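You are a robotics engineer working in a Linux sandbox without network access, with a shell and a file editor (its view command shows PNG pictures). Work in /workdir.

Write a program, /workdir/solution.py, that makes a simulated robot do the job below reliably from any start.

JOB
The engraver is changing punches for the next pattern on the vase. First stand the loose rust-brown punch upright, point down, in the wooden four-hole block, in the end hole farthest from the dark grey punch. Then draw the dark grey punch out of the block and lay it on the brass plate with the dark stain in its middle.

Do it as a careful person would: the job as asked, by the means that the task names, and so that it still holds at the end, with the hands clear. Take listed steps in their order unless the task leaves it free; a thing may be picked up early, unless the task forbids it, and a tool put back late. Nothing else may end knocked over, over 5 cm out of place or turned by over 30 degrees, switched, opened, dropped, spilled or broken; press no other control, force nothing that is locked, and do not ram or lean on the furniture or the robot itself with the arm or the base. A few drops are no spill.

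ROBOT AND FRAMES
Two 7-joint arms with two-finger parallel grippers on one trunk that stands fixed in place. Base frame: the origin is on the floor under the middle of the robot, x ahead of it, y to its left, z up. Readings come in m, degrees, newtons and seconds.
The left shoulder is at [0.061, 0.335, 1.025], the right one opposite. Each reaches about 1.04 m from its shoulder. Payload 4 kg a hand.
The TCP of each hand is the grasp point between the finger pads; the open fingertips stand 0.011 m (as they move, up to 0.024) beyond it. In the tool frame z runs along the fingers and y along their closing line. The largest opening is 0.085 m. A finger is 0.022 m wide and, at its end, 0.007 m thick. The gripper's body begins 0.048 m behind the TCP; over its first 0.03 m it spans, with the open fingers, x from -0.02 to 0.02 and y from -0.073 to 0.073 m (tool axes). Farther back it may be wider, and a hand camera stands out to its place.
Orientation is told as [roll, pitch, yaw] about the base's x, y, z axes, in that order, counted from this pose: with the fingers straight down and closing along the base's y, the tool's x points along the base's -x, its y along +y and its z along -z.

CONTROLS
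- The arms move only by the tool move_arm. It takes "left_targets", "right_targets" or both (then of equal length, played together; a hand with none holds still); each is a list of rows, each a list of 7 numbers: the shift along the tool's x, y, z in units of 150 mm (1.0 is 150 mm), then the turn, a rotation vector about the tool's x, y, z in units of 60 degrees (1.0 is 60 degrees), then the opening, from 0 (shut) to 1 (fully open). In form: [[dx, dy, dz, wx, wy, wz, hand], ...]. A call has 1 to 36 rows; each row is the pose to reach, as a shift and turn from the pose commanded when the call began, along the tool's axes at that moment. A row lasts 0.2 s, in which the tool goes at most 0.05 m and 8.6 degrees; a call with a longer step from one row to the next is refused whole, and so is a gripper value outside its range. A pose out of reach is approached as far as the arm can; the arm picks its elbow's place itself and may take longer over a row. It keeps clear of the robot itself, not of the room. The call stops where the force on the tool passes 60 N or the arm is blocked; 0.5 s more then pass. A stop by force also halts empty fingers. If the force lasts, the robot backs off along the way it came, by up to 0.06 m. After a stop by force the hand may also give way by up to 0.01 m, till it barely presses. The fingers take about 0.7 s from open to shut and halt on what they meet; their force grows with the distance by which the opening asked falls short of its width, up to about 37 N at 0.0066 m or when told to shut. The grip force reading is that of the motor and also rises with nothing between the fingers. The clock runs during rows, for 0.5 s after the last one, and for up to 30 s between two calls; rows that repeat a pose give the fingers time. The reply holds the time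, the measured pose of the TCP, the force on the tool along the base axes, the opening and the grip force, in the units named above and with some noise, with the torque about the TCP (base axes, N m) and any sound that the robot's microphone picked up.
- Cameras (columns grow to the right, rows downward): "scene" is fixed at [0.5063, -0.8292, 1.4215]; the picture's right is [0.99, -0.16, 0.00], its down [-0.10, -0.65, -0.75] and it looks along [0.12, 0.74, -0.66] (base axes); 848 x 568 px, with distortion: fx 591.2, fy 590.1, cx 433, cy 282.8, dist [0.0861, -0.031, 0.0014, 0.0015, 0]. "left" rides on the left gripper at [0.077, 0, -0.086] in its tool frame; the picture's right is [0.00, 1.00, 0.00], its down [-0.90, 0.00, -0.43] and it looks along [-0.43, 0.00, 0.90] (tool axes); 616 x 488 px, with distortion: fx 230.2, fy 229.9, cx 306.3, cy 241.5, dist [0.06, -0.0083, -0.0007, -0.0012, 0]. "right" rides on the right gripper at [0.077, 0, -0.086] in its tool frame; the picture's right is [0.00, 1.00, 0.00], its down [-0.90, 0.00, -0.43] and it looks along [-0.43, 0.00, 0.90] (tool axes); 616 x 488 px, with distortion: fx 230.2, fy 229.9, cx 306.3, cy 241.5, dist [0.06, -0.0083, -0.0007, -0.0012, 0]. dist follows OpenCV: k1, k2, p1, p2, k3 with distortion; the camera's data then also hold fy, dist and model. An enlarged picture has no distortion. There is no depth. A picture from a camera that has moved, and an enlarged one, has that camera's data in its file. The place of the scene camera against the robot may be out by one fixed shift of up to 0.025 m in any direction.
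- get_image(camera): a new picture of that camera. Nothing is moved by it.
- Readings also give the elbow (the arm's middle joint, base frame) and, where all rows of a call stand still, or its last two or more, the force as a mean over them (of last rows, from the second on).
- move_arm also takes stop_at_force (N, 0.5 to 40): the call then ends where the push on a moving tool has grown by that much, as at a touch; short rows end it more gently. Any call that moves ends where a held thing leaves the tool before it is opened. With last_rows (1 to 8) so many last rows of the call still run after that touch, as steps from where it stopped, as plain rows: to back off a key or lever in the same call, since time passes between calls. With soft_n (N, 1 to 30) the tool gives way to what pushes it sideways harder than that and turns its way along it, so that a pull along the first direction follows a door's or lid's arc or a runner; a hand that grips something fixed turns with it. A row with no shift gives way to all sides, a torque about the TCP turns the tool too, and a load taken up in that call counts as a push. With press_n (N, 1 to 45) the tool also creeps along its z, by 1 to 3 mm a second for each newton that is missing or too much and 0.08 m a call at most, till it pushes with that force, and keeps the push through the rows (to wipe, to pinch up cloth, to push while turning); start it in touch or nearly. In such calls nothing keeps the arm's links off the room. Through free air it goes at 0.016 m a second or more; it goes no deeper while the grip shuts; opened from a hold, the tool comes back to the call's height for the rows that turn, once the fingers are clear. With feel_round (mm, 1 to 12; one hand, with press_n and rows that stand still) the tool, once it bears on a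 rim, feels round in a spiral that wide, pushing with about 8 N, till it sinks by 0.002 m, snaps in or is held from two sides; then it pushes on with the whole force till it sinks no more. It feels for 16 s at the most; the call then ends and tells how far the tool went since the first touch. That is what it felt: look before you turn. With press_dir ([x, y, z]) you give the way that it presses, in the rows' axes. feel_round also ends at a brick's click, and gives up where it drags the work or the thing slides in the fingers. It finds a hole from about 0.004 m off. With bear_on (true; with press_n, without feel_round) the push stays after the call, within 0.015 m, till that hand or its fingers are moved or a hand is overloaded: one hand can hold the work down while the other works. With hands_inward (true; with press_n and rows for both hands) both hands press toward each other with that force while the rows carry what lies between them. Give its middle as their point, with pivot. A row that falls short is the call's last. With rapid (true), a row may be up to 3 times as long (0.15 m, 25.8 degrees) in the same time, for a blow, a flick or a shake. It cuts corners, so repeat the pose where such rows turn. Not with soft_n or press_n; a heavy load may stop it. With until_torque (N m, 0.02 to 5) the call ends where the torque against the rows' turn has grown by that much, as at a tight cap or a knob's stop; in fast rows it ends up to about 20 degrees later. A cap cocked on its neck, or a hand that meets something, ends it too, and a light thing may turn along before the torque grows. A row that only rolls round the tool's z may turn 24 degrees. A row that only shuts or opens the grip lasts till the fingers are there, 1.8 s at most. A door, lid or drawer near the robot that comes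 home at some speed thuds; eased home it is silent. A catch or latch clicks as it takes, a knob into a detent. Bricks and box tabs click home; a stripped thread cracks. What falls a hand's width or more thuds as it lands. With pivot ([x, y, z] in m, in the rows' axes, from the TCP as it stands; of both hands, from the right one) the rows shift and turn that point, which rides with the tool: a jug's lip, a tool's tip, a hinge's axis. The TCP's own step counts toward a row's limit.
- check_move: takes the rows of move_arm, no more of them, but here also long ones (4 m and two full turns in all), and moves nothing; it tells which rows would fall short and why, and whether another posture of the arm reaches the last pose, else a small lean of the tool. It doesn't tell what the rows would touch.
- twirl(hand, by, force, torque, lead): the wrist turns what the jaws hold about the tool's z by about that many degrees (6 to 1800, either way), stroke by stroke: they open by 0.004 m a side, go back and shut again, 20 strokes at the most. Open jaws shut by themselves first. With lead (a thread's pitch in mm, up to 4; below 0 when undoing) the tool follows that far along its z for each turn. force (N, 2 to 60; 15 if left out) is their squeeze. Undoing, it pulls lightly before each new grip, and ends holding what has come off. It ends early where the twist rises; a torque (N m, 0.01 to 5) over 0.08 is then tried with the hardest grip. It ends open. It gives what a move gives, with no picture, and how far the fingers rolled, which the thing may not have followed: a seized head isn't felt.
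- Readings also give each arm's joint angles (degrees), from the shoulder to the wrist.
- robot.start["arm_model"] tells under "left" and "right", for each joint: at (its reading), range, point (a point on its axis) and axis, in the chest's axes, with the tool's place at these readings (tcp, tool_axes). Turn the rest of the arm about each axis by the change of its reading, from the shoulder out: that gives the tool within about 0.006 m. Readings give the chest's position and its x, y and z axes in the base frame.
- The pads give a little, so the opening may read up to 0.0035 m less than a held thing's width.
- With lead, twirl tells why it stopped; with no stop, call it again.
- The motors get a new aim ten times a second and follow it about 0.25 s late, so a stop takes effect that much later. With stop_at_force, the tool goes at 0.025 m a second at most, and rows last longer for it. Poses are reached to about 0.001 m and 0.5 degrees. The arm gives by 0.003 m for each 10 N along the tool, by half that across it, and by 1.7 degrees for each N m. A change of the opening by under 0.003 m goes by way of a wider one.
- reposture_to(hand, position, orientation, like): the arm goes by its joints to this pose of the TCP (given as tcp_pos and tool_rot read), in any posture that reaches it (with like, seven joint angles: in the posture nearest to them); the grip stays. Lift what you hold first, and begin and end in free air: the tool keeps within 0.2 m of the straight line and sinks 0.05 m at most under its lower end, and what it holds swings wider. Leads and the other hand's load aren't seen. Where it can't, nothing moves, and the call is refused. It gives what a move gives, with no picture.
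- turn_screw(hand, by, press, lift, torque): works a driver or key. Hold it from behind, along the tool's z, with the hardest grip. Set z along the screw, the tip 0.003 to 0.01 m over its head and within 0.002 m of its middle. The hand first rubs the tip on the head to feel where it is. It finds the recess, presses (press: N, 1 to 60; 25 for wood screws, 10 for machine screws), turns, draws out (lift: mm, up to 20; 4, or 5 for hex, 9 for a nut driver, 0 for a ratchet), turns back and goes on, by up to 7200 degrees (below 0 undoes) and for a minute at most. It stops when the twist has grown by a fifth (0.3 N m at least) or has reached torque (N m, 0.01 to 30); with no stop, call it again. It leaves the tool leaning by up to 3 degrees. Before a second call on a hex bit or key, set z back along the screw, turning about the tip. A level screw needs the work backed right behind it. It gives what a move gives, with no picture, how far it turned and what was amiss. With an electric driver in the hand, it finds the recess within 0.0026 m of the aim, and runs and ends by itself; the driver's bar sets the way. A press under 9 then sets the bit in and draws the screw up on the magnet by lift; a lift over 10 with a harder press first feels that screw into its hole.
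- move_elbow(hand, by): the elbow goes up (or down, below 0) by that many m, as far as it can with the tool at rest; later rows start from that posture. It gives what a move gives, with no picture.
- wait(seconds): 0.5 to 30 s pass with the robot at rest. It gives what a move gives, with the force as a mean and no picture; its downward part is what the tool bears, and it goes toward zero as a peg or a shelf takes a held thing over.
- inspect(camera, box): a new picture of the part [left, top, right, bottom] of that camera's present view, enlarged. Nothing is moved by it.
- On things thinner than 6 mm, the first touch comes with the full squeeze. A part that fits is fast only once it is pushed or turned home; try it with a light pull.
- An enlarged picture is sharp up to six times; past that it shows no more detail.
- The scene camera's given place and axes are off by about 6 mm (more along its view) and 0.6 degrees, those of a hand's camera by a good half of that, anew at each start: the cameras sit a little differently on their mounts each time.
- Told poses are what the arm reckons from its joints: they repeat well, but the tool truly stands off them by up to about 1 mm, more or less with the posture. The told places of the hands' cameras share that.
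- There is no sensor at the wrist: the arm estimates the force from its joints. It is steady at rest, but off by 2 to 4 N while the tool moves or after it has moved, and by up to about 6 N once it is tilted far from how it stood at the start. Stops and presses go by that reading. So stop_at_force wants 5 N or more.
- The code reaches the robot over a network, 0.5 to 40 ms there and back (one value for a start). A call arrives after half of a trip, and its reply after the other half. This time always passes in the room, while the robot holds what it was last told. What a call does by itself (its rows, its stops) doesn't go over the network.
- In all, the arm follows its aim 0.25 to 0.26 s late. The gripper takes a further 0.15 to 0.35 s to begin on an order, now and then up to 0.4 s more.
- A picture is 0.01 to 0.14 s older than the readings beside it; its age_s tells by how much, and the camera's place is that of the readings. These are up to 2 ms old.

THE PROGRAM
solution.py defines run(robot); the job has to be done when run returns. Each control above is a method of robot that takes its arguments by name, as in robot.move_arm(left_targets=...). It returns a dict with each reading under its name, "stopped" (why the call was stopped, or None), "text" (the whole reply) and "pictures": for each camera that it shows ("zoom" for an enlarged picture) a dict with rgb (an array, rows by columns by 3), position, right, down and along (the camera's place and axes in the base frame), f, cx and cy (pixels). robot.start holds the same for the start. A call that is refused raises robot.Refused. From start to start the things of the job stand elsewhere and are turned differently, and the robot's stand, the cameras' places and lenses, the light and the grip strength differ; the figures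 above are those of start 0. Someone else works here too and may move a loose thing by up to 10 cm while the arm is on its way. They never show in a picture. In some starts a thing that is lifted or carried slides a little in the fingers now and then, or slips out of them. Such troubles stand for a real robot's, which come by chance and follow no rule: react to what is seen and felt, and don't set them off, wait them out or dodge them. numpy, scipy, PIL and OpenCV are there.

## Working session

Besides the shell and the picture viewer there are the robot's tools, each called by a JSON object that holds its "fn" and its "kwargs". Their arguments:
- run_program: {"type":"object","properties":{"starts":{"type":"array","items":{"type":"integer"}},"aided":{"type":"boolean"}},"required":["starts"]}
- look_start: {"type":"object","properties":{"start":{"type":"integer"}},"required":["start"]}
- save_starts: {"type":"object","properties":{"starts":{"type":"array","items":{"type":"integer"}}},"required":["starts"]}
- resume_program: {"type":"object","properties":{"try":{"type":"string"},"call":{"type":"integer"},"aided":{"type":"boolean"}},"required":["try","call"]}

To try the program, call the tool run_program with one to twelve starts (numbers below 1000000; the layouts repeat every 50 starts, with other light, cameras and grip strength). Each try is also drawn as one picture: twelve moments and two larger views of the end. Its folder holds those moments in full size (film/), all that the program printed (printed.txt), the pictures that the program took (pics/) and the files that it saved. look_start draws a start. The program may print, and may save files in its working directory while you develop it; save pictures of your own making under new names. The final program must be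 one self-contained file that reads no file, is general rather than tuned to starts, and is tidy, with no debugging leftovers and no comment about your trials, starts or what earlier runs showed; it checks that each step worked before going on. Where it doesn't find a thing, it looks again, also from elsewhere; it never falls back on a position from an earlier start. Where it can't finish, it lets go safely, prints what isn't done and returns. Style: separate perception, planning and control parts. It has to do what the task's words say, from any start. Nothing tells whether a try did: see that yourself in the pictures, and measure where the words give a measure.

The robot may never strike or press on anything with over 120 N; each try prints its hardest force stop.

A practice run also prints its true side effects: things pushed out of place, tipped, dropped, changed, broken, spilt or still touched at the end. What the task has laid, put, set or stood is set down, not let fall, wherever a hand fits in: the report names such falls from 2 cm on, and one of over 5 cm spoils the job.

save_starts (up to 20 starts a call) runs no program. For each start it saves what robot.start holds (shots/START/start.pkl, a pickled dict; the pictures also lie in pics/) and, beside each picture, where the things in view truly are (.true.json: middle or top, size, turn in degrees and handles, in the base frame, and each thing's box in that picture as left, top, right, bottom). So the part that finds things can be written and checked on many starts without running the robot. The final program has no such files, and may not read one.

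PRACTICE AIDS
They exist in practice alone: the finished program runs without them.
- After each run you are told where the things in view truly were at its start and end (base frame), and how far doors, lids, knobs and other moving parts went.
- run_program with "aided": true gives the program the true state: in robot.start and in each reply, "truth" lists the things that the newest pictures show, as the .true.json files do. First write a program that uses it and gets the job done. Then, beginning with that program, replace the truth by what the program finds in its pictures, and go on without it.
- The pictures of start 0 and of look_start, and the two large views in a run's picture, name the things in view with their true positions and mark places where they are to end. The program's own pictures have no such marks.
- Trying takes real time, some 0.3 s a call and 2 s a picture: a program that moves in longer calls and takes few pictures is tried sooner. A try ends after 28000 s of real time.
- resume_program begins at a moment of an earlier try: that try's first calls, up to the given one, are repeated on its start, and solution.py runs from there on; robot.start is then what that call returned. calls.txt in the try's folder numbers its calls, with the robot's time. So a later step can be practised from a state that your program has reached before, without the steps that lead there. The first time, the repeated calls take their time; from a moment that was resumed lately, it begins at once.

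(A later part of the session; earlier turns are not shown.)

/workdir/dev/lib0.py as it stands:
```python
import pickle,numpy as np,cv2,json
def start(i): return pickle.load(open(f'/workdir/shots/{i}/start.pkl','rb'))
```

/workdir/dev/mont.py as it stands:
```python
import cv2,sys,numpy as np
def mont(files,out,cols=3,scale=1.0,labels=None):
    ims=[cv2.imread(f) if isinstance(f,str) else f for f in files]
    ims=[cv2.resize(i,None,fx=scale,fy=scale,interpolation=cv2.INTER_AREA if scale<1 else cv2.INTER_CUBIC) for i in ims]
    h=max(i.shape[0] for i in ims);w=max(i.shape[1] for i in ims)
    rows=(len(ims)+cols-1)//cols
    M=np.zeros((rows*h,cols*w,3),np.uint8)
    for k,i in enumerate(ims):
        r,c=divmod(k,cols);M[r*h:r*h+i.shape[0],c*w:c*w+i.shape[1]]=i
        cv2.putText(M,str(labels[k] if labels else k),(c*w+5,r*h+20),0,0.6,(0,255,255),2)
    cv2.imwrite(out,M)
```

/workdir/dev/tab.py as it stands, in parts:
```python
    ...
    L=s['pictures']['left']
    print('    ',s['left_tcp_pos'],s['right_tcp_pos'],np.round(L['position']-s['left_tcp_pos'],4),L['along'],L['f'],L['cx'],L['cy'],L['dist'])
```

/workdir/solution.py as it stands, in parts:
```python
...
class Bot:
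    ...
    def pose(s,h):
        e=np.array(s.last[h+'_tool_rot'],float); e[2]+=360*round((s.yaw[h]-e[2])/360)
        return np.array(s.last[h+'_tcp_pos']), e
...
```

```bash
cd /workdir; python3 -c "
import sys;sys.path.insert(0,'dev')
from mont import mont
from lib0 import *
L=pickle.load(open('runs/003_start3/log.pkl','rb'))
print([(l['tag'],l['pic']['rgb'].shape) for l in L])
S=[l for l in L if l['tag'] in('block','prez','held','high','hoverz','dnearz','dheld','dover','dend')]
mont([l['pic']['rgb'][:,:,::-1].copy() for l in S],'dev/m0.png',3,1,[l['tag'] for l in S])
"
```

```text
[('survey', (488, 616, 3)), ('survey', (488, 616, 3)), ('block', (488, 616, 3)), ('pre', (488, 616, 3)), ('prez', (488, 616, 3)), ('low', (488, 616, 3)), ('held', (488, 616, 3)), ('high', (488, 616, 3)), ('hover', (488, 616, 3)), ('hoverz', (488, 616, 3)), ('in', (488, 616, 3)), ('after', (488, 616, 3)), ('dpre', (488, 616, 3)), ('dnear', (488, 616, 3)), ('dnearz', (488, 616, 3)), ('dheld', (488, 616, 3)), ('dover', (488, 616, 3)), ('dlow', (488, 616, 3)), ('dend', (488, 616, 3))]
```

View /workdir/dev/m0.png

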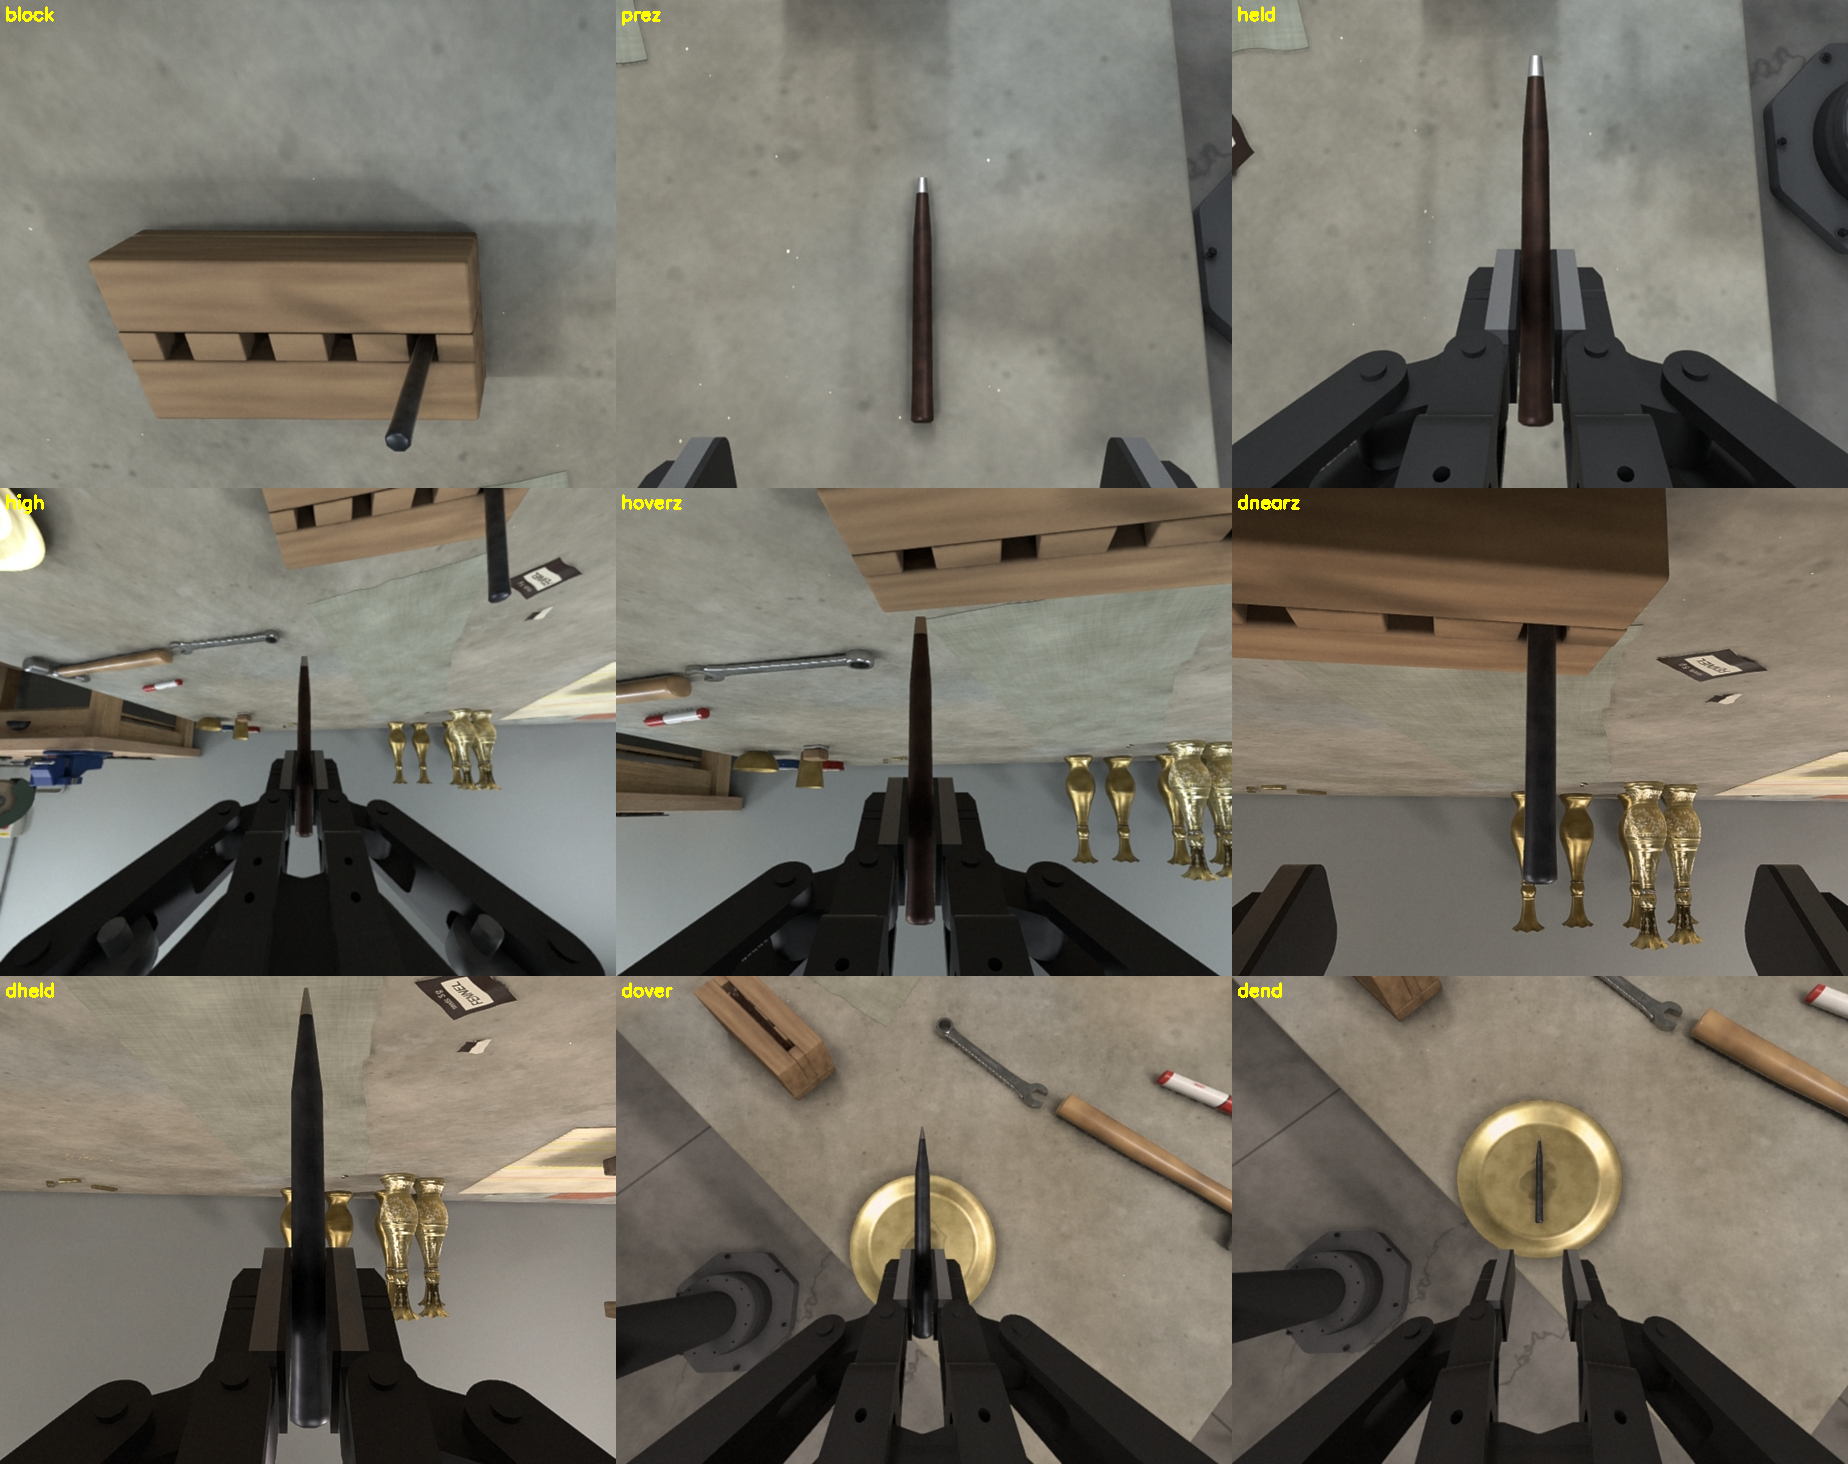

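```bash
cd /workdir; mkdir -p src; cat > src/a_geometry.py <<'E'
# ======================================================================================
# Geometry
# ======================================================================================

def unit(v):
    v = np.asarray(v, float)
    return v / np.linalg.norm(v, axis=-1, keepdims=True)


def heading(degrees):
    """The level unit vector at this angle from the base's x axis."""
    a = np.radians(degrees)
    return np.array([np.cos(a), np.sin(a), 0.0])


def bearing(v):
    """The angle of a vector from the base's x axis, seen from above, in degrees."""
    return float(np.degrees(np.arctan2(v[1], v[0])))


def angle_between(a, b):
    return float(np.degrees(np.arccos(np.clip(unit(a) @ unit(b), -1.0, 1.0))))


def wrap(degrees, near=0.0):
    """The same angle, within half a turn of `near`."""
    return (degrees - near + 180.0) % 360.0 - 180.0 + near


def line_points(a, b, count):
    """Points spread along a straight edge, and the edge's direction at each."""
    a, b = np.asarray(a, float), np.asarray(b, float)
    share = (np.arange(count)[:, None] + 0.5) / count
    return a + share * (b - a), np.tile(unit(b - a), (count, 1))
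E
cat > dev/col.py <<'E'
import sys;sys.path.insert(0,'dev')
from lib0 import *
def proj(p,P):
    v=(np.atleast_2d(P)-p['position'])@np.array([p['right'],p['down'],p['along']]).T
    u=v[:,:2]/v[:,2:]; r2=(u**2).sum(1,keepdims=True); d=p.get('dist',np.zeros(5))
    return u*(1+d[0]*r2+d[1]*r2**2)*p['f']+[p['cx'],p['cy']]
def ch(rgb):
    l=np.log(cv2.GaussianBlur(rgb.astype(np.float32),(0,0),1.2)+8); c=np.dstack([l[...,0]-l[...,1],l[...,1]-l[...,2],l.mean(2)])
    return c
np.set_printoptions(precision=2,suppress=True)
for i in range(20):
    s=start(i);T={}
    for c in ['scene','left','right']:
        for t in json.load(open(f'shots/{i}/pics/000_{c}.true.json'))['things']: T[t['name']]=t
    p=s['pictures']['scene']; c=ch(p['rgb']); lit=c[...,2]>np.percentile(c[...,2],50); med=np.median(c[lit],0)
    def bx(n,f):
        b=[t for t in json.load(open(f'shots/{i}/pics/000_scene.true.json'))['things'] if t['name']==n]
        if not b: return None
        l,t,r,bt=b[0]['box']; w=(r-l)*f;h=(bt-t)*f
        x=(c[int(t+h):int(bt-h),int(l+w):int(r-w)]-med).reshape(-1,3)
        return np.percentile(x,[15,50,85],axis=0).T[:2].ravel()
    print(i,med,'B',bx('punch block',.3),'P',bx('tarnished brass plate',.18))
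E
python3 dev/col.py
```

```text
0 [0.06 0.11 4.89] B [0.15 0.16 0.17 0.13 0.14 0.15] P [0.05 0.05 0.06 0.2  0.23 0.25]
1 [0.05 0.1  4.93] B [0.15 0.16 0.17 0.13 0.14 0.15] P [0.05 0.06 0.07 0.2  0.22 0.24]
2 [0.08 0.11 4.95] B [0.15 0.16 0.16 0.13 0.14 0.15] P [0.05 0.05 0.06 0.2  0.22 0.24]
3 [0.03 0.08 5.  ] B [0.16 0.17 0.17 0.15 0.15 0.16] P [0.06 0.06 0.07 0.22 0.24 0.26]
4 [0.01 0.08 4.9 ] B [0.16 0.16 0.17 0.14 0.14 0.15] P [0.06 0.06 0.07 0.22 0.23 0.25]
5 [0.01 0.08 4.93] B [0.16 0.17 0.17 0.14 0.15 0.16] P [0.   0.06 0.07 0.14 0.21 0.24]
6 [0.02 0.09 4.98] B [0.16 0.17 0.18 0.15 0.15 0.2 ] P [0.04 0.06 0.07 0.17 0.2  0.24]
7 [0.02 0.1  4.85] B [0.15 0.16 0.17 0.14 0.15 0.16] P [0.05 0.06 0.07 0.22 0.24 0.26]
8 [0.02 0.08 4.86] B [0.16 0.16 0.17 0.14 0.15 0.16] P [0.05 0.06 0.06 0.22 0.23 0.24]
9 [0.05 0.12 4.93] B None P [0.05 0.06 0.07 0.18 0.2  0.22]
10 [0.06 0.1  4.92] B None P [0.05 0.06 0.06 0.19 0.2  0.22]
11 [0.   0.09 4.8 ] B [0.16 0.17 0.17 0.14 0.15 0.17] P [0.06 0.06 0.07 0.2  0.22 0.25]
12 [0.03 0.08 4.95] B [0.16 0.16 0.17 0.14 0.15 0.16] P [0.06 0.07 0.07 0.24 0.25 0.27]
13 [0.04 0.08 4.89] B None P [0.05 0.06 0.06 0.22 0.24 0.26]
14 [0.04 0.09 4.98] B [0.16 0.17 0.18 0.14 0.15 0.16] P [0.03 0.05 0.06 0.2  0.21 0.23]
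15 [0.07 0.13 4.89] B [0.15 0.16 0.17 0.14 0.15 0.16] P [0.05 0.06 0.07 0.23 0.24 0.26]
16 [0.07 0.12 4.79] B [0.16 0.17 0.18 0.15 0.16 0.18] P [0.03 0.06 0.07 0.17 0.2  0.23]
17 [0.06 0.1  4.91] B [0.16 0.17 0.18 0.15 0.16 0.17] P [0.06 0.07 0.07 0.23 0.25 0.27]
18 [0.05 0.11 4.96] B [0.16 0.16 0.17 0.15 0.15 0.17] P [0.01 0.04 0.07 0.13 0.18 0.21]
19 [0.07 0.11 4.85] B [0.16 0.17 0.18 0.14 0.15 0.17] P [0.05 0.06 0.07 0.19 0.21 0.24]
```

```bash
cd /workdir; cat > dev/core0.py <<'E'
import numpy as np, cv2
from functools import cached_property
from scipy.spatial.transform import Rotation
exec(open('/workdir/src/a_geometry.py').read())
UP=np.array([0,0,1.])
class View:
    def __init__(self, picture, mount=None):
        self.picture=picture
        self.rgb = np.asarray(picture["rgb"])
        self.size = np.array(self.rgb.shape[1::-1])
        axes = Rotation.from_matrix(np.column_stack([picture[k] for k in ("right", "down", "along")])).as_matrix()
        mount = np.zeros(6) if mount is None else mount
        self.origin = np.asarray(picture["position"], float) + axes @ mount[:3]
        self.axes = axes @ Rotation.from_rotvec(mount[3:]).as_matrix()
        self.focal = np.array([picture["f"], picture.get("fy", picture["f"])], float)
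        self.centre = np.array([picture["cx"], picture["cy"]], float)
        self.dist = np.asarray(picture.get("dist", np.zeros(5)), float)
    def project(self, points):
        local = (np.asarray(points, float) - self.origin) @ self.axes
        x, y = np.moveaxis(local[..., :2] / np.maximum(local[..., 2:], 1e-3), -1, 0)
        k1, k2, p1, p2, k3 = self.dist
        r2 = np.minimum(x * x + y * y, 4.0)
        gain = 1 + r2 * (k1 + r2 * (k2 + r2 * k3))
        return np.stack([x * gain + 2 * p1 * x * y + p2 * (r2 + 2 * x * x),
                         y * gain + 2 * p2 * x * y + p1 * (r2 + 2 * y * y)], -1) * self.focal + self.centre
    def rays(self, pixels):
        flat = (np.asarray(pixels, float).reshape(-1, 1, 2) - self.centre) / self.focal
        flat = cv2.undistortPoints(flat, np.eye(3), self.dist).reshape(-1, 2)
        return unit(np.column_stack([flat, np.ones(len(flat))]) @ self.axes.T)
    def on_level(self,px,z):
        r=self.rays(px); return self.origin+r*((z-self.origin[2])/r[:,2:])
E
cat > dev/prof.py <<'E'
import sys;sys.path.insert(0,'dev')
from lib0 import *
from core0 import *
from mont import mont
ims=[]
for r,tag,box in [(3,'held',(250,30,360,260)),(3,'dheld',(250,0,360,230)),(3,'held',(250,250,360,480)),(3,'dheld',(250,250,360,480)),(1,'dnearz',(250,220,360,450))]:
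    L=pickle.load(open(f'runs/003_start{r}/log.pkl','rb'))
    l=[l for l in L if l['tag']==tag][0]
    im=l['pic']['rgb'][box[1]:box[3],box[0]:box[2],::-1]
    ims.append((255*(im/255.)**0.7).astype(np.uint8))
mont(ims,'dev/m0.png',5,3)
# width profile
for r,tag in [(3,'held'),(1,'held'),(3,'dheld'),(1,'prez')]:
    L=pickle.load(open(f'runs/003_start{r}/log.pkl','rb'))
    l=[l for l in L if l['tag']==tag][0]; v=View(l['pic']); T=l['truth']['dot punch' if tag[0]=='d' else 'engraving punch']
    print(r,tag,T,l['pic']['f'])
    g=cv2.GaussianBlur(l['pic']['rgb'].astype(np.float32).mean(2),(0,0),0.7)
    out=[]
    for row in range(6,260 if tag!='prez' else 440,8):
        p=g[row,270:345]; d=np.gradient(p); a=d.argmin(); b=d.argmax()
        f=lambda i:i+0.5*(d[i-1]-d[i+1])/(d[i-1]-2*d[i]+d[i+1]) if 0<i<len(d)-1 else i
        if d[b]>6: out.append((row,round(float(f(b)-f(a)),1)))
    print(out)
E
python3 dev/prof.py
```

```text
3 held {'name': 'engraving punch', 'centre': [0.72, 0.257, 0.841], 'size': [0.01, 0.01, 0.115], 'yaw': -90.0, 'tilt': 86, 'foot_top_z': [0.832, 0.85]} 474.4
[(54, -4.0), (62, -4.9), (70, -5.5), (78, 16.5), (86, 17.7), (94, 19.0), (102, 20.4), (110, 21.7), (118, 22.9), (126, 24.2), (134, 25.5), (142, 26.3), (150, 26.6), (158, 26.7), (166, 26.9), (174, 27.1), (182, 27.3), (190, 27.4), (198, 27.7), (206, 27.8), (214, 28.0), (222, 28.2), (230, 28.2), (238, 28.7), (246, 28.8), (254, 42.4)]
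1 held {'name': 'engraving punch', 'centre': [0.671, 0.255, 0.842], 'size': [0.01, 0.01, 0.115], 'yaw': -53.0, 'tilt': 89, 'foot_top_z': [0.837, 0.848]} 474.4
[(38, -4.3), (46, -4.9), (54, -5.6), (62, 18.8), (70, 19.9), (78, 21.3), (86, 22.4), (94, 23.9), (102, 25.1), (110, 26.4), (118, 27.4), (126, 28.6), (134, 29.0), (142, 29.3), (150, 29.1), (158, 29.4), (166, 29.6), (174, 29.8), (182, 29.9), (190, 30.2), (198, 30.3), (206, 30.7), (214, 30.8), (222, 30.9), (230, 30.8), (238, 31.2), (246, 31.5), (254, 6.8)]
3 dheld {'name': 'dot punch', 'centre': [0.753, 0.06, 0.89], 'size': [0.01, 0.01, 0.115], 'yaw': -79.0, 'tilt': 5, 'foot_top_z': [0.832, 0.948]} 474.4
[(14, 4.8), (22, 7.5), (30, 10.2), (38, 12.3), (46, 14.2), (54, 16.2), (62, 18.3), (70, 20.2), (78, 22.1), (86, 24.2), (94, 26.0), (102, 27.9), (110, 29.7), (118, 31.5), (126, 31.7), (134, 31.7), (142, 31.8), (150, 32.0), (158, 32.1), (166, 32.3), (174, 32.5), (182, 32.5), (190, 32.6), (198, 32.7), (206, 33.0), (214, 33.3), (222, -3.1), (230, 33.4), (238, 33.1), (246, 34.1), (254, -5.8)]
1 prez {'name': 'engraving punch', 'centre': [0.671, 0.257, 0.724], 'size': [0.01, 0.01, 0.115], 'yaw': -91.0, 'tilt': 89, 'foot_top_z': [0.719, 0.73]} 554.5
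[(174, -3.5), (182, -3.9), (190, 12.8), (198, 14.1), (206, 15.3), (214, 16.4), (222, 17.6), (230, 19.0), (238, 19.1), (246, 19.1), (254, 19.3), (262, 19.2), (270, 19.8), (278, 19.9), (286, 20.1), (294, 20.1), (302, 20.5), (310, 20.6), (318, 20.6), (326, 20.7), (334, 20.8), (342, 20.8), (350, 21.1), (358, 21.3), (366, 21.3), (374, 21.6), (382, 21.8), (390, 21.9), (398, 22.2), (406, 22.7), (414, 23.9), (422, 23.9), (430, 23.0)]
```

View /workdir/dev/m0.png

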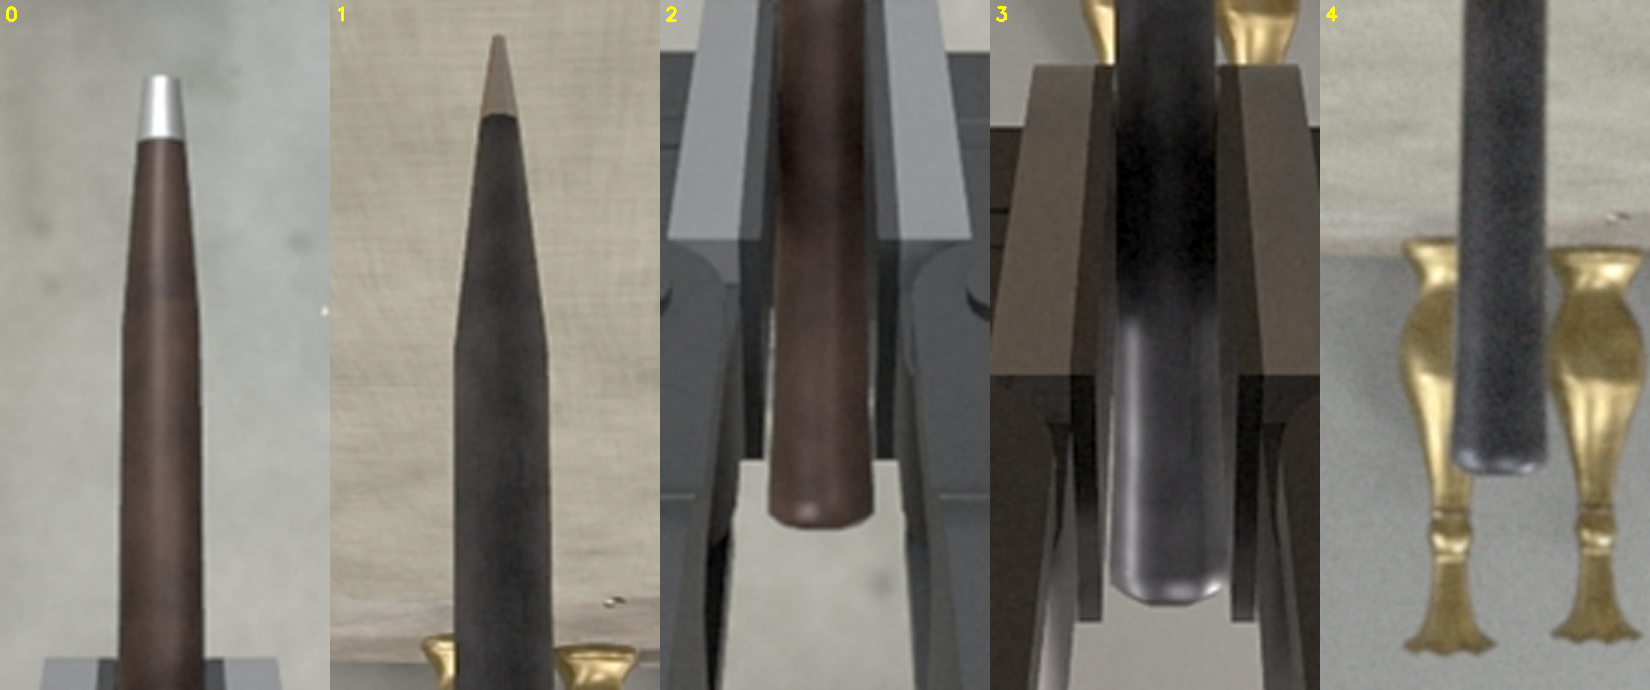

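```bash
cd /workdir; cat > src/0_head.py <<'E'
"""Change the engraver's punches: stand the brown one in the block, lay the grey one on the plate.

A punch is held near the fingertips with the hand slanted along it, so that one grip serves both a
lying and an upright punch, and the hand's own camera sees the point.

Parts: geometry, perception (pictures -> things), planning (things -> poses), control (poses ->
motion), and the job, which strings them together and checks each step.
Lengths are in metres and angles in degrees, in the base frame unless said otherwise.
"""
from dataclasses import dataclass, replace
from functools import cached_property
from itertools import product
from typing import NamedTuple

import cv2
import numpy as np
from scipy.optimize import least_squares, minimize
from scipy.spatial.transform import Rotation

# The things of the job
BLOCK_SIZE = np.array([0.170, 0.080, 0.052])
HOLE_OFFSETS = (-0.06, -0.02, 0.02, 0.06)       # along the block, from its middle
HOLE_WIDTH, HOLE_DEPTH = 0.014, 0.040
PUNCH_LENGTH, PUNCH_RADIUS = 0.115, 0.0045
BARE_POINT, TAPER = 0.009, 0.033                # from the point: bright steel, then the dark taper
BARE_RADIUS = {"brown": 0.0027, "grey": 0.0020}  # where the bright steel ends
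PLATE_RADIUS, PLATE_HEIGHT, PLATE_FLOOR = 0.099, 0.020, 0.003

# The robot (tool frame, but for the shoulders)
SHOULDERS = {"left": np.array([0.061, 0.335, 1.025]), "right": np.array([0.061, -0.335, 1.025])}
FINGERS_DOWN = np.diag([-1.0, 1.0, -1.0])       # the tool's axes at roll = pitch = yaw = 0
HAND_CAMERA = np.array([0.077, 0.0, -0.086])
WRIST = np.array([0.0, 0.0, -0.31])
PAD_CORNER = np.array([-0.011, 0.0, 0.0243])    # of the nearly shut fingers, away from the camera
FULL_OPENING = 0.085

UP = np.array([0.0, 0.0, 1.0])


class Trouble(Exception):
    """A step did not work out; the message says what was seen or felt."""
E
cat > src/a_geometry.py <<'E'
# ======================================================================================
# Geometry
# ======================================================================================

def unit(v):
    v = np.asarray(v, float)
    return v / np.maximum(np.linalg.norm(v, axis=-1, keepdims=True), 1e-12)


def heading(degrees):
    """The level unit vector at this angle from the base's x axis."""
    a = np.radians(degrees)
    return np.array([np.cos(a), np.sin(a), 0.0])


def bearing(v):
    """The angle of a vector from the base's x axis, seen from above."""
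    return float(np.degrees(np.arctan2(v[1], v[0])))


def angle_between(a, b):
    return float(np.degrees(np.arccos(np.clip(unit(a) @ unit(b), -1.0, 1.0))))


def level_distance(a, b):
    return float(np.linalg.norm((a - b)[:2]))


def wrap(degrees, near=0.0):
    """The same angle, within half a turn of `near`."""
    return (degrees - near + 180.0) % 360.0 - 180.0 + near


def turn(axis, degrees):
    """The matrix of a turn about an axis."""
    return Rotation.from_rotvec(unit(axis) * degrees, degrees=True).as_matrix()


@dataclass(frozen=True)
class Pose:
    """A place of the TCP with roll, pitch and yaw. The yaw counts whole turns of the wrist too."""
    position: np.ndarray
    angles: np.ndarray

    @cached_property
    def axes(self):
        return Rotation.from_euler("xyz", self.angles, degrees=True).as_matrix() @ FINGERS_DOWN

    def to_base(self, points):
        return self.position + points @ self.axes.T

    def to_tool(self, points):
        return (points - self.position) @ self.axes

    def shifted(self, by):
        return Pose(self.position + by, self.angles)

    def toward(self, other, share):
        return Pose(self.position + share * (other.position - self.position),
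                    self.angles + share * (other.angles - self.angles))


@dataclass(frozen=True)
class Punch:
    colour: str
    point: np.ndarray
    axis: np.ndarray        # from the head to the point

    def at(self, distance):
        """The place on its axis so far from the point."""
        return self.point - np.multiply.outer(distance, self.axis)

    @property
    def middle(self):
        return self.at(PUNCH_LENGTH / 2)

    @property
    def lean(self):
        """Its angle from upright, point down."""
        return angle_between(self.axis, -UP)

    def reversed(self):
        return Punch(self.colour, self.at(PUNCH_LENGTH), -self.axis)

    def to_base(self, pose):
        return Punch(self.colour, pose.to_base(self.point), pose.axes @ self.axis)

    def to_tool(self, pose):
        return Punch(self.colour, pose.to_tool(self.point), self.axis @ pose.axes)


@dataclass(frozen=True)
class Block:
    top: np.ndarray         # the middle of its top face
    yaw: float              # of the row of holes

    @property
    def axes(self):
        return np.column_stack([heading(self.yaw), heading(self.yaw + 90), UP])

    @property
    def bench(self):
        """The height of what it stands on."""
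        return self.top[2] - BLOCK_SIZE[2]

    def to_base(self, points):
        return self.top + np.asarray(points) @ self.axes.T

    def hole(self, index):
        """The middle of a hole's mouth."""
        return self.to_base([HOLE_OFFSETS[index], 0.0, 0.0])

    def corners(self):
        return self.to_base(np.array(list(product((-0.5, 0.5), (-0.5, 0.5), (0.0, -1.0)))) * BLOCK_SIZE)

    def outside_by(self, points):
        """How far points are from the solid block."""
        local = (points - self.top) @ self.axes + UP * BLOCK_SIZE[2] / 2
        return np.linalg.norm(np.maximum(np.abs(local) - BLOCK_SIZE / 2, 0.0), axis=-1)
E
cat > src/b_views.py <<'E'
# ======================================================================================
# Perception: pictures, and fitting models of edges to them
# ======================================================================================

class Edges(NamedTuple):
    """Samples of a model's edges. The picture's `channel` rises across each toward `outward`."""
    channel: str
    points: np.ndarray
    tangents: np.ndarray
    outward: np.ndarray
    weights: np.ndarray


def straight_edges(channel, lines, count):
    """Edges from lines given as (one end, other end, outward, weight), `count` samples on each."""
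    a, b, outward, weights = (np.repeat(np.array(part, float), count, axis=0) for part in zip(*lines))
    share = np.tile((np.arange(count) + 0.5) / count, len(lines))[:, None]
    return Edges(channel, a + share * (b - a), unit(b - a), outward, weights)


class View:
    """A picture with its camera's model.

    `mount` corrects the told camera: a shift and a rotation vector in its own axes.
    `clear_slope` is how far down the picture (as down / along) the hand's fingers begin.
    """
    FULL_CONTRAST = {"light": 0.35, "not wood": 0.10, "not brass": 0.10}

    def __init__(self, picture, mount=np.zeros(6), clear_slope=np.inf):
        self.picture, self.mount, self.clear_slope = picture, mount, clear_slope
        self.rgb = np.asarray(picture["rgb"])
        told = Rotation.from_matrix(np.column_stack([picture[k] for k in ("right", "down", "along")]))
        self.origin = np.asarray(picture["position"], float) + told.apply(mount[:3])
        self.axes = (told * Rotation.from_rotvec(mount[3:])).as_matrix()
        self.focal = np.array([picture["f"], picture.get("fy", picture["f"])], float)
        self.centre = np.array([picture["cx"], picture["cy"]], float)
        self.dist = np.asarray(picture.get("dist", np.zeros(5)), float)

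    def project(self, points):
        local = (points - self.origin) @ self.axes
        x, y = np.moveaxis(local[..., :2] / np.maximum(local[..., 2:], 1e-3), -1, 0)
        k1, k2, p1, p2, k3 = self.dist
        r2 = np.minimum(x * x + y * y, 3.0)
        gain = 1 + r2 * (k1 + r2 * (k2 + r2 * k3))
        return np.stack([x * gain + 2 * p1 * x * y + p2 * (r2 + 2 * x * x),
                         y * gain + 2 * p2 * x * y + p1 * (r2 + 2 * y * y)], -1) * self.focal + self.centre

    def rays(self, pixels):
        flat = (np.asarray(pixels, float).reshape(-1, 1, 2) - self.centre) / self.focal
        flat = cv2.undistortPoints(flat, np.eye(3), self.dist).reshape(-1, 2)
        return unit(np.column_stack([flat, np.ones(len(flat))]) @ self.axes.T)

    def pixels_per_metre(self, points):
        return self.focal[0] / np.maximum((points - self.origin) @ self.axes[:, 2], 1e-3)

    def shows(self, points):
        """Which points lie in the picture and clear of the fingers."""
        local = (points - self.origin) @ self.axes
        pixels = self.project(points)
        inside = np.all((pixels > 2) & (pixels < np.array(self.rgb.shape[1::-1]) - 3), axis=-1)
        return inside & (local[..., 2] > 0.02) & (local[..., 1] < self.clear_slope * np.abs(local[..., 2]) + 1e-9)

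    @cached_property
    def channels(self):
        """Log brightness, and hues measured from the grey of the room, so that colour casts drop out."""
        rgb = self.rgb.astype(np.float32)
        light = np.log(cv2.GaussianBlur(rgb.mean(axis=2), (0, 0), 0.6) + 25)
        r, g, b = cv2.split(np.log(cv2.GaussianBlur(rgb, (0, 0), 1.0) + 6))
        red, yellow = r - g, g - b
        greyish = (light > np.median(light)) & (red + yellow < 0.33)
        if greyish.any():
            red, yellow = red - np.median(red[greyish]), yellow - np.median(yellow[greyish])
        return {"light": light, "red": red, "yellow": yellow,
                "not wood": -np.clip(np.minimum(red, 1.3 * yellow), 0.0, 0.16),
                "not brass": -np.clip(yellow - 1.2 * np.maximum(red - 0.06, 0.0), 0.0, 0.2)}

    def sample(self, channel, pixels):
        flat = np.clip(pixels, -1e4, 1e4).astype(np.float32).reshape(-1, pixels.shape[-2], 2)
        values = cv2.remap(self.channels[channel], flat, None, cv2.INTER_LINEAR, borderMode=cv2.BORDER_REPLICATE)
        return values.reshape(pixels.shape[:-1])

    def edge_frames(self, edges):
        """Where the samples of edges lie in the picture, their outward normals, and what each counts."""
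        pixels = self.project(edges.points)
        along = unit(self.project(edges.points + 1e-4 * edges.tangents) - pixels)
        normals = np.stack([along[..., 1], -along[..., 0]], -1)
        outward = self.project(edges.points + 1e-4 * edges.outward) - pixels
        normals *= np.sign((normals * outward).sum(-1, keepdims=True))
        return pixels, normals, edges.weights * self.shows(edges.points)

    def contrast(self, edges, gap):
        """How clearly each sample of the edges is there (-1 to 1), and what it counts."""
        pixels, normals, weights = self.edge_frames(edges)
        step = normals * np.maximum(gap * self.pixels_per_metre(edges.points), 1.5)[..., None]
        rise = self.sample(edges.channel, pixels + step) - self.sample(edges.channel, pixels - step)
        return np.clip(rise / self.FULL_CONTRAST[edges.channel], -1.0, 1.0), weights

    def find_edges(self, edges, reach):
        """The steepest rise within `reach` of each sample: its pixel, its normal, and its weight."""
        pixels, normals, weights = self.edge_frames(edges)
        span = np.clip(reach * self.pixels_per_metre(edges.points), 2.0, 40.0)[:, None]
        offsets = np.arange(-np.ceil(span.max()) - 2, np.ceil(span.max()) + 2.1, 0.5)
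        lines = pixels[:, None] + offsets[:, None] * normals[:, None]
        along = normals[:, None, ::-1] * [1, -1]
        profile = sum(self.sample(edges.channel, lines + k * along) for k in (-1.2, 0.0, 1.2)) / 3
        rise, offsets = profile[:, 4:] - profile[:, :-4], offsets[2:-2]
        best = np.argmax((rise * np.maximum(1 - 0.6 * (offsets / span) ** 2, 0.0))[:, 1:-1], axis=1) + 1
        before, peak, after = (rise[np.arange(len(rise)), best + k] for k in (-1, 0, 1))
        between = np.clip(0.5 * (after - before) / np.maximum(2 * peak - before - after, 1e-6), -1.0, 1.0)
        found = pixels + (offsets[best] + 0.5 * between)[:, None] * normals
        return found, normals, weights * np.clip(2 * peak / self.FULL_CONTRAST[edges.channel], 0.0, 1.0)


def support(view, model_edges, gap):
    """How well a view bears out a model, from -1 to 1. Leading axes of the edges are alternatives."""
    total = weight = 0.0
    for edges in model_edges:
        contrast, weights = view.contrast(edges, gap)
        total, weight = total + (contrast * weights).sum(-1), weight + weights.sum(-1)
    whole = sum(np.sum(edges.weights, axis=-1) for edges in model_edges)
    return total / np.maximum(weight, 0.4 * whole + 1e-9)


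def fit_edges(views, model, spread, reaches, start=None):
    """The parameters with which `model(parameters, view)` lies best on the edges in the views.

    Parameters are expected within about `spread` of zero. Edges are sought within each of the
    `reaches` in turn, and those that disagree with the rest lose their say.
    """
    spread = np.asarray(spread, float)
    scaled = np.zeros(len(spread)) if start is None else start / spread
    for reach in reaches:
        sought = [[view.find_edges(edges, reach) for edges in model(scaled * spread, view)] for view in views]

        def misfit(guess):
            parts = [guess]
            for view, finds in zip(views, sought):
                for edges, (found, normals, weights) in zip(model(guess * spread, view), finds):
                    off = ((view.project(edges.points) - found) * normals).sum(-1)
                    slack = np.maximum(0.25 * reach * view.pixels_per_metre(edges.points), 0.6)
                    parts.append(np.sign(off) * np.sqrt(2 * weights * np.log1p((off / slack) ** 2)))
            return np.concatenate(parts)

        scaled = least_squares(misfit, scaled, diff_step=None, max_nfev=12, xtol=1e-4, ftol=1e-4).x
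    return scaled * spread
E
cat > dev/build.sh <<'E'
#!/bin/bash
cd /workdir/src; python3 - <<'P'
import glob
open('/workdir/dev/sol.py','w').write('\n\n'.join(open(f).read().strip('\n')+'\n' for f in sorted(glob.glob('*.py'))))
P
E
chmod +x dev/build.sh; dev/build.sh
cat > dev/lib.py <<'E'
import sys;sys.path.insert(0,'/workdir/dev')
from lib0 import *
from mont import mont
from sol import *
import glob,time
np.set_printoptions(precision=2,suppress=True,linewidth=200)
def draw(view,edgesets,im=None,k=1,col=(0,0,255)):
    if im is None: im=cv2.resize(view.rgb[:,:,::-1],None,fx=k,fy=k,interpolation=cv2.INTER_CUBIC) if k!=1 else view.rgb[:,:,::-1].copy()
    for e in edgesets:
        px,n,w=view.edge_frames(e)
        for p,ww in zip(px,w):
            if ww>0: cv2.circle(im,tuple(int(round(((x+.5)*k-.5)*16)) for x in p),16,col,-1,cv2.LINE_AA,4)
    return im
def tpose(last,h): return Pose(np.array(last[h+'_tcp_pos']),np.array(last[h+'_tool_rot']))
E
cat > dev/fing.py <<'E'
from lib import *
L=pickle.load(open('runs/003_start3/log.pkl','rb'))
l=[l for l in L if l['tag']=='pre'][0]
im=l['pic']['rgb'][255:470,150:462,::-1]
im=cv2.resize((255*(im/255.)**0.7).astype(np.uint8),None,fx=4,fy=4,interpolation=cv2.INTER_CUBIC)
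cv2.imwrite('dev/m0.png',im)
E
PYTHONPATH=dev python3 dev/fing.py
```

```text
Traceback (most recent call last):
  File "/workdir/dev/fing.py", line 1, in <module>
    from lib import *
  File "/workdir/dev/lib.py", line 2, in <module>
    from lib0 import *
  File "/workdir/dev/lib0.py", line 1, in <module>
    import pickle,numpy as np,cv2,json
ModuleNotFoundError: No module named 'cv2'
```

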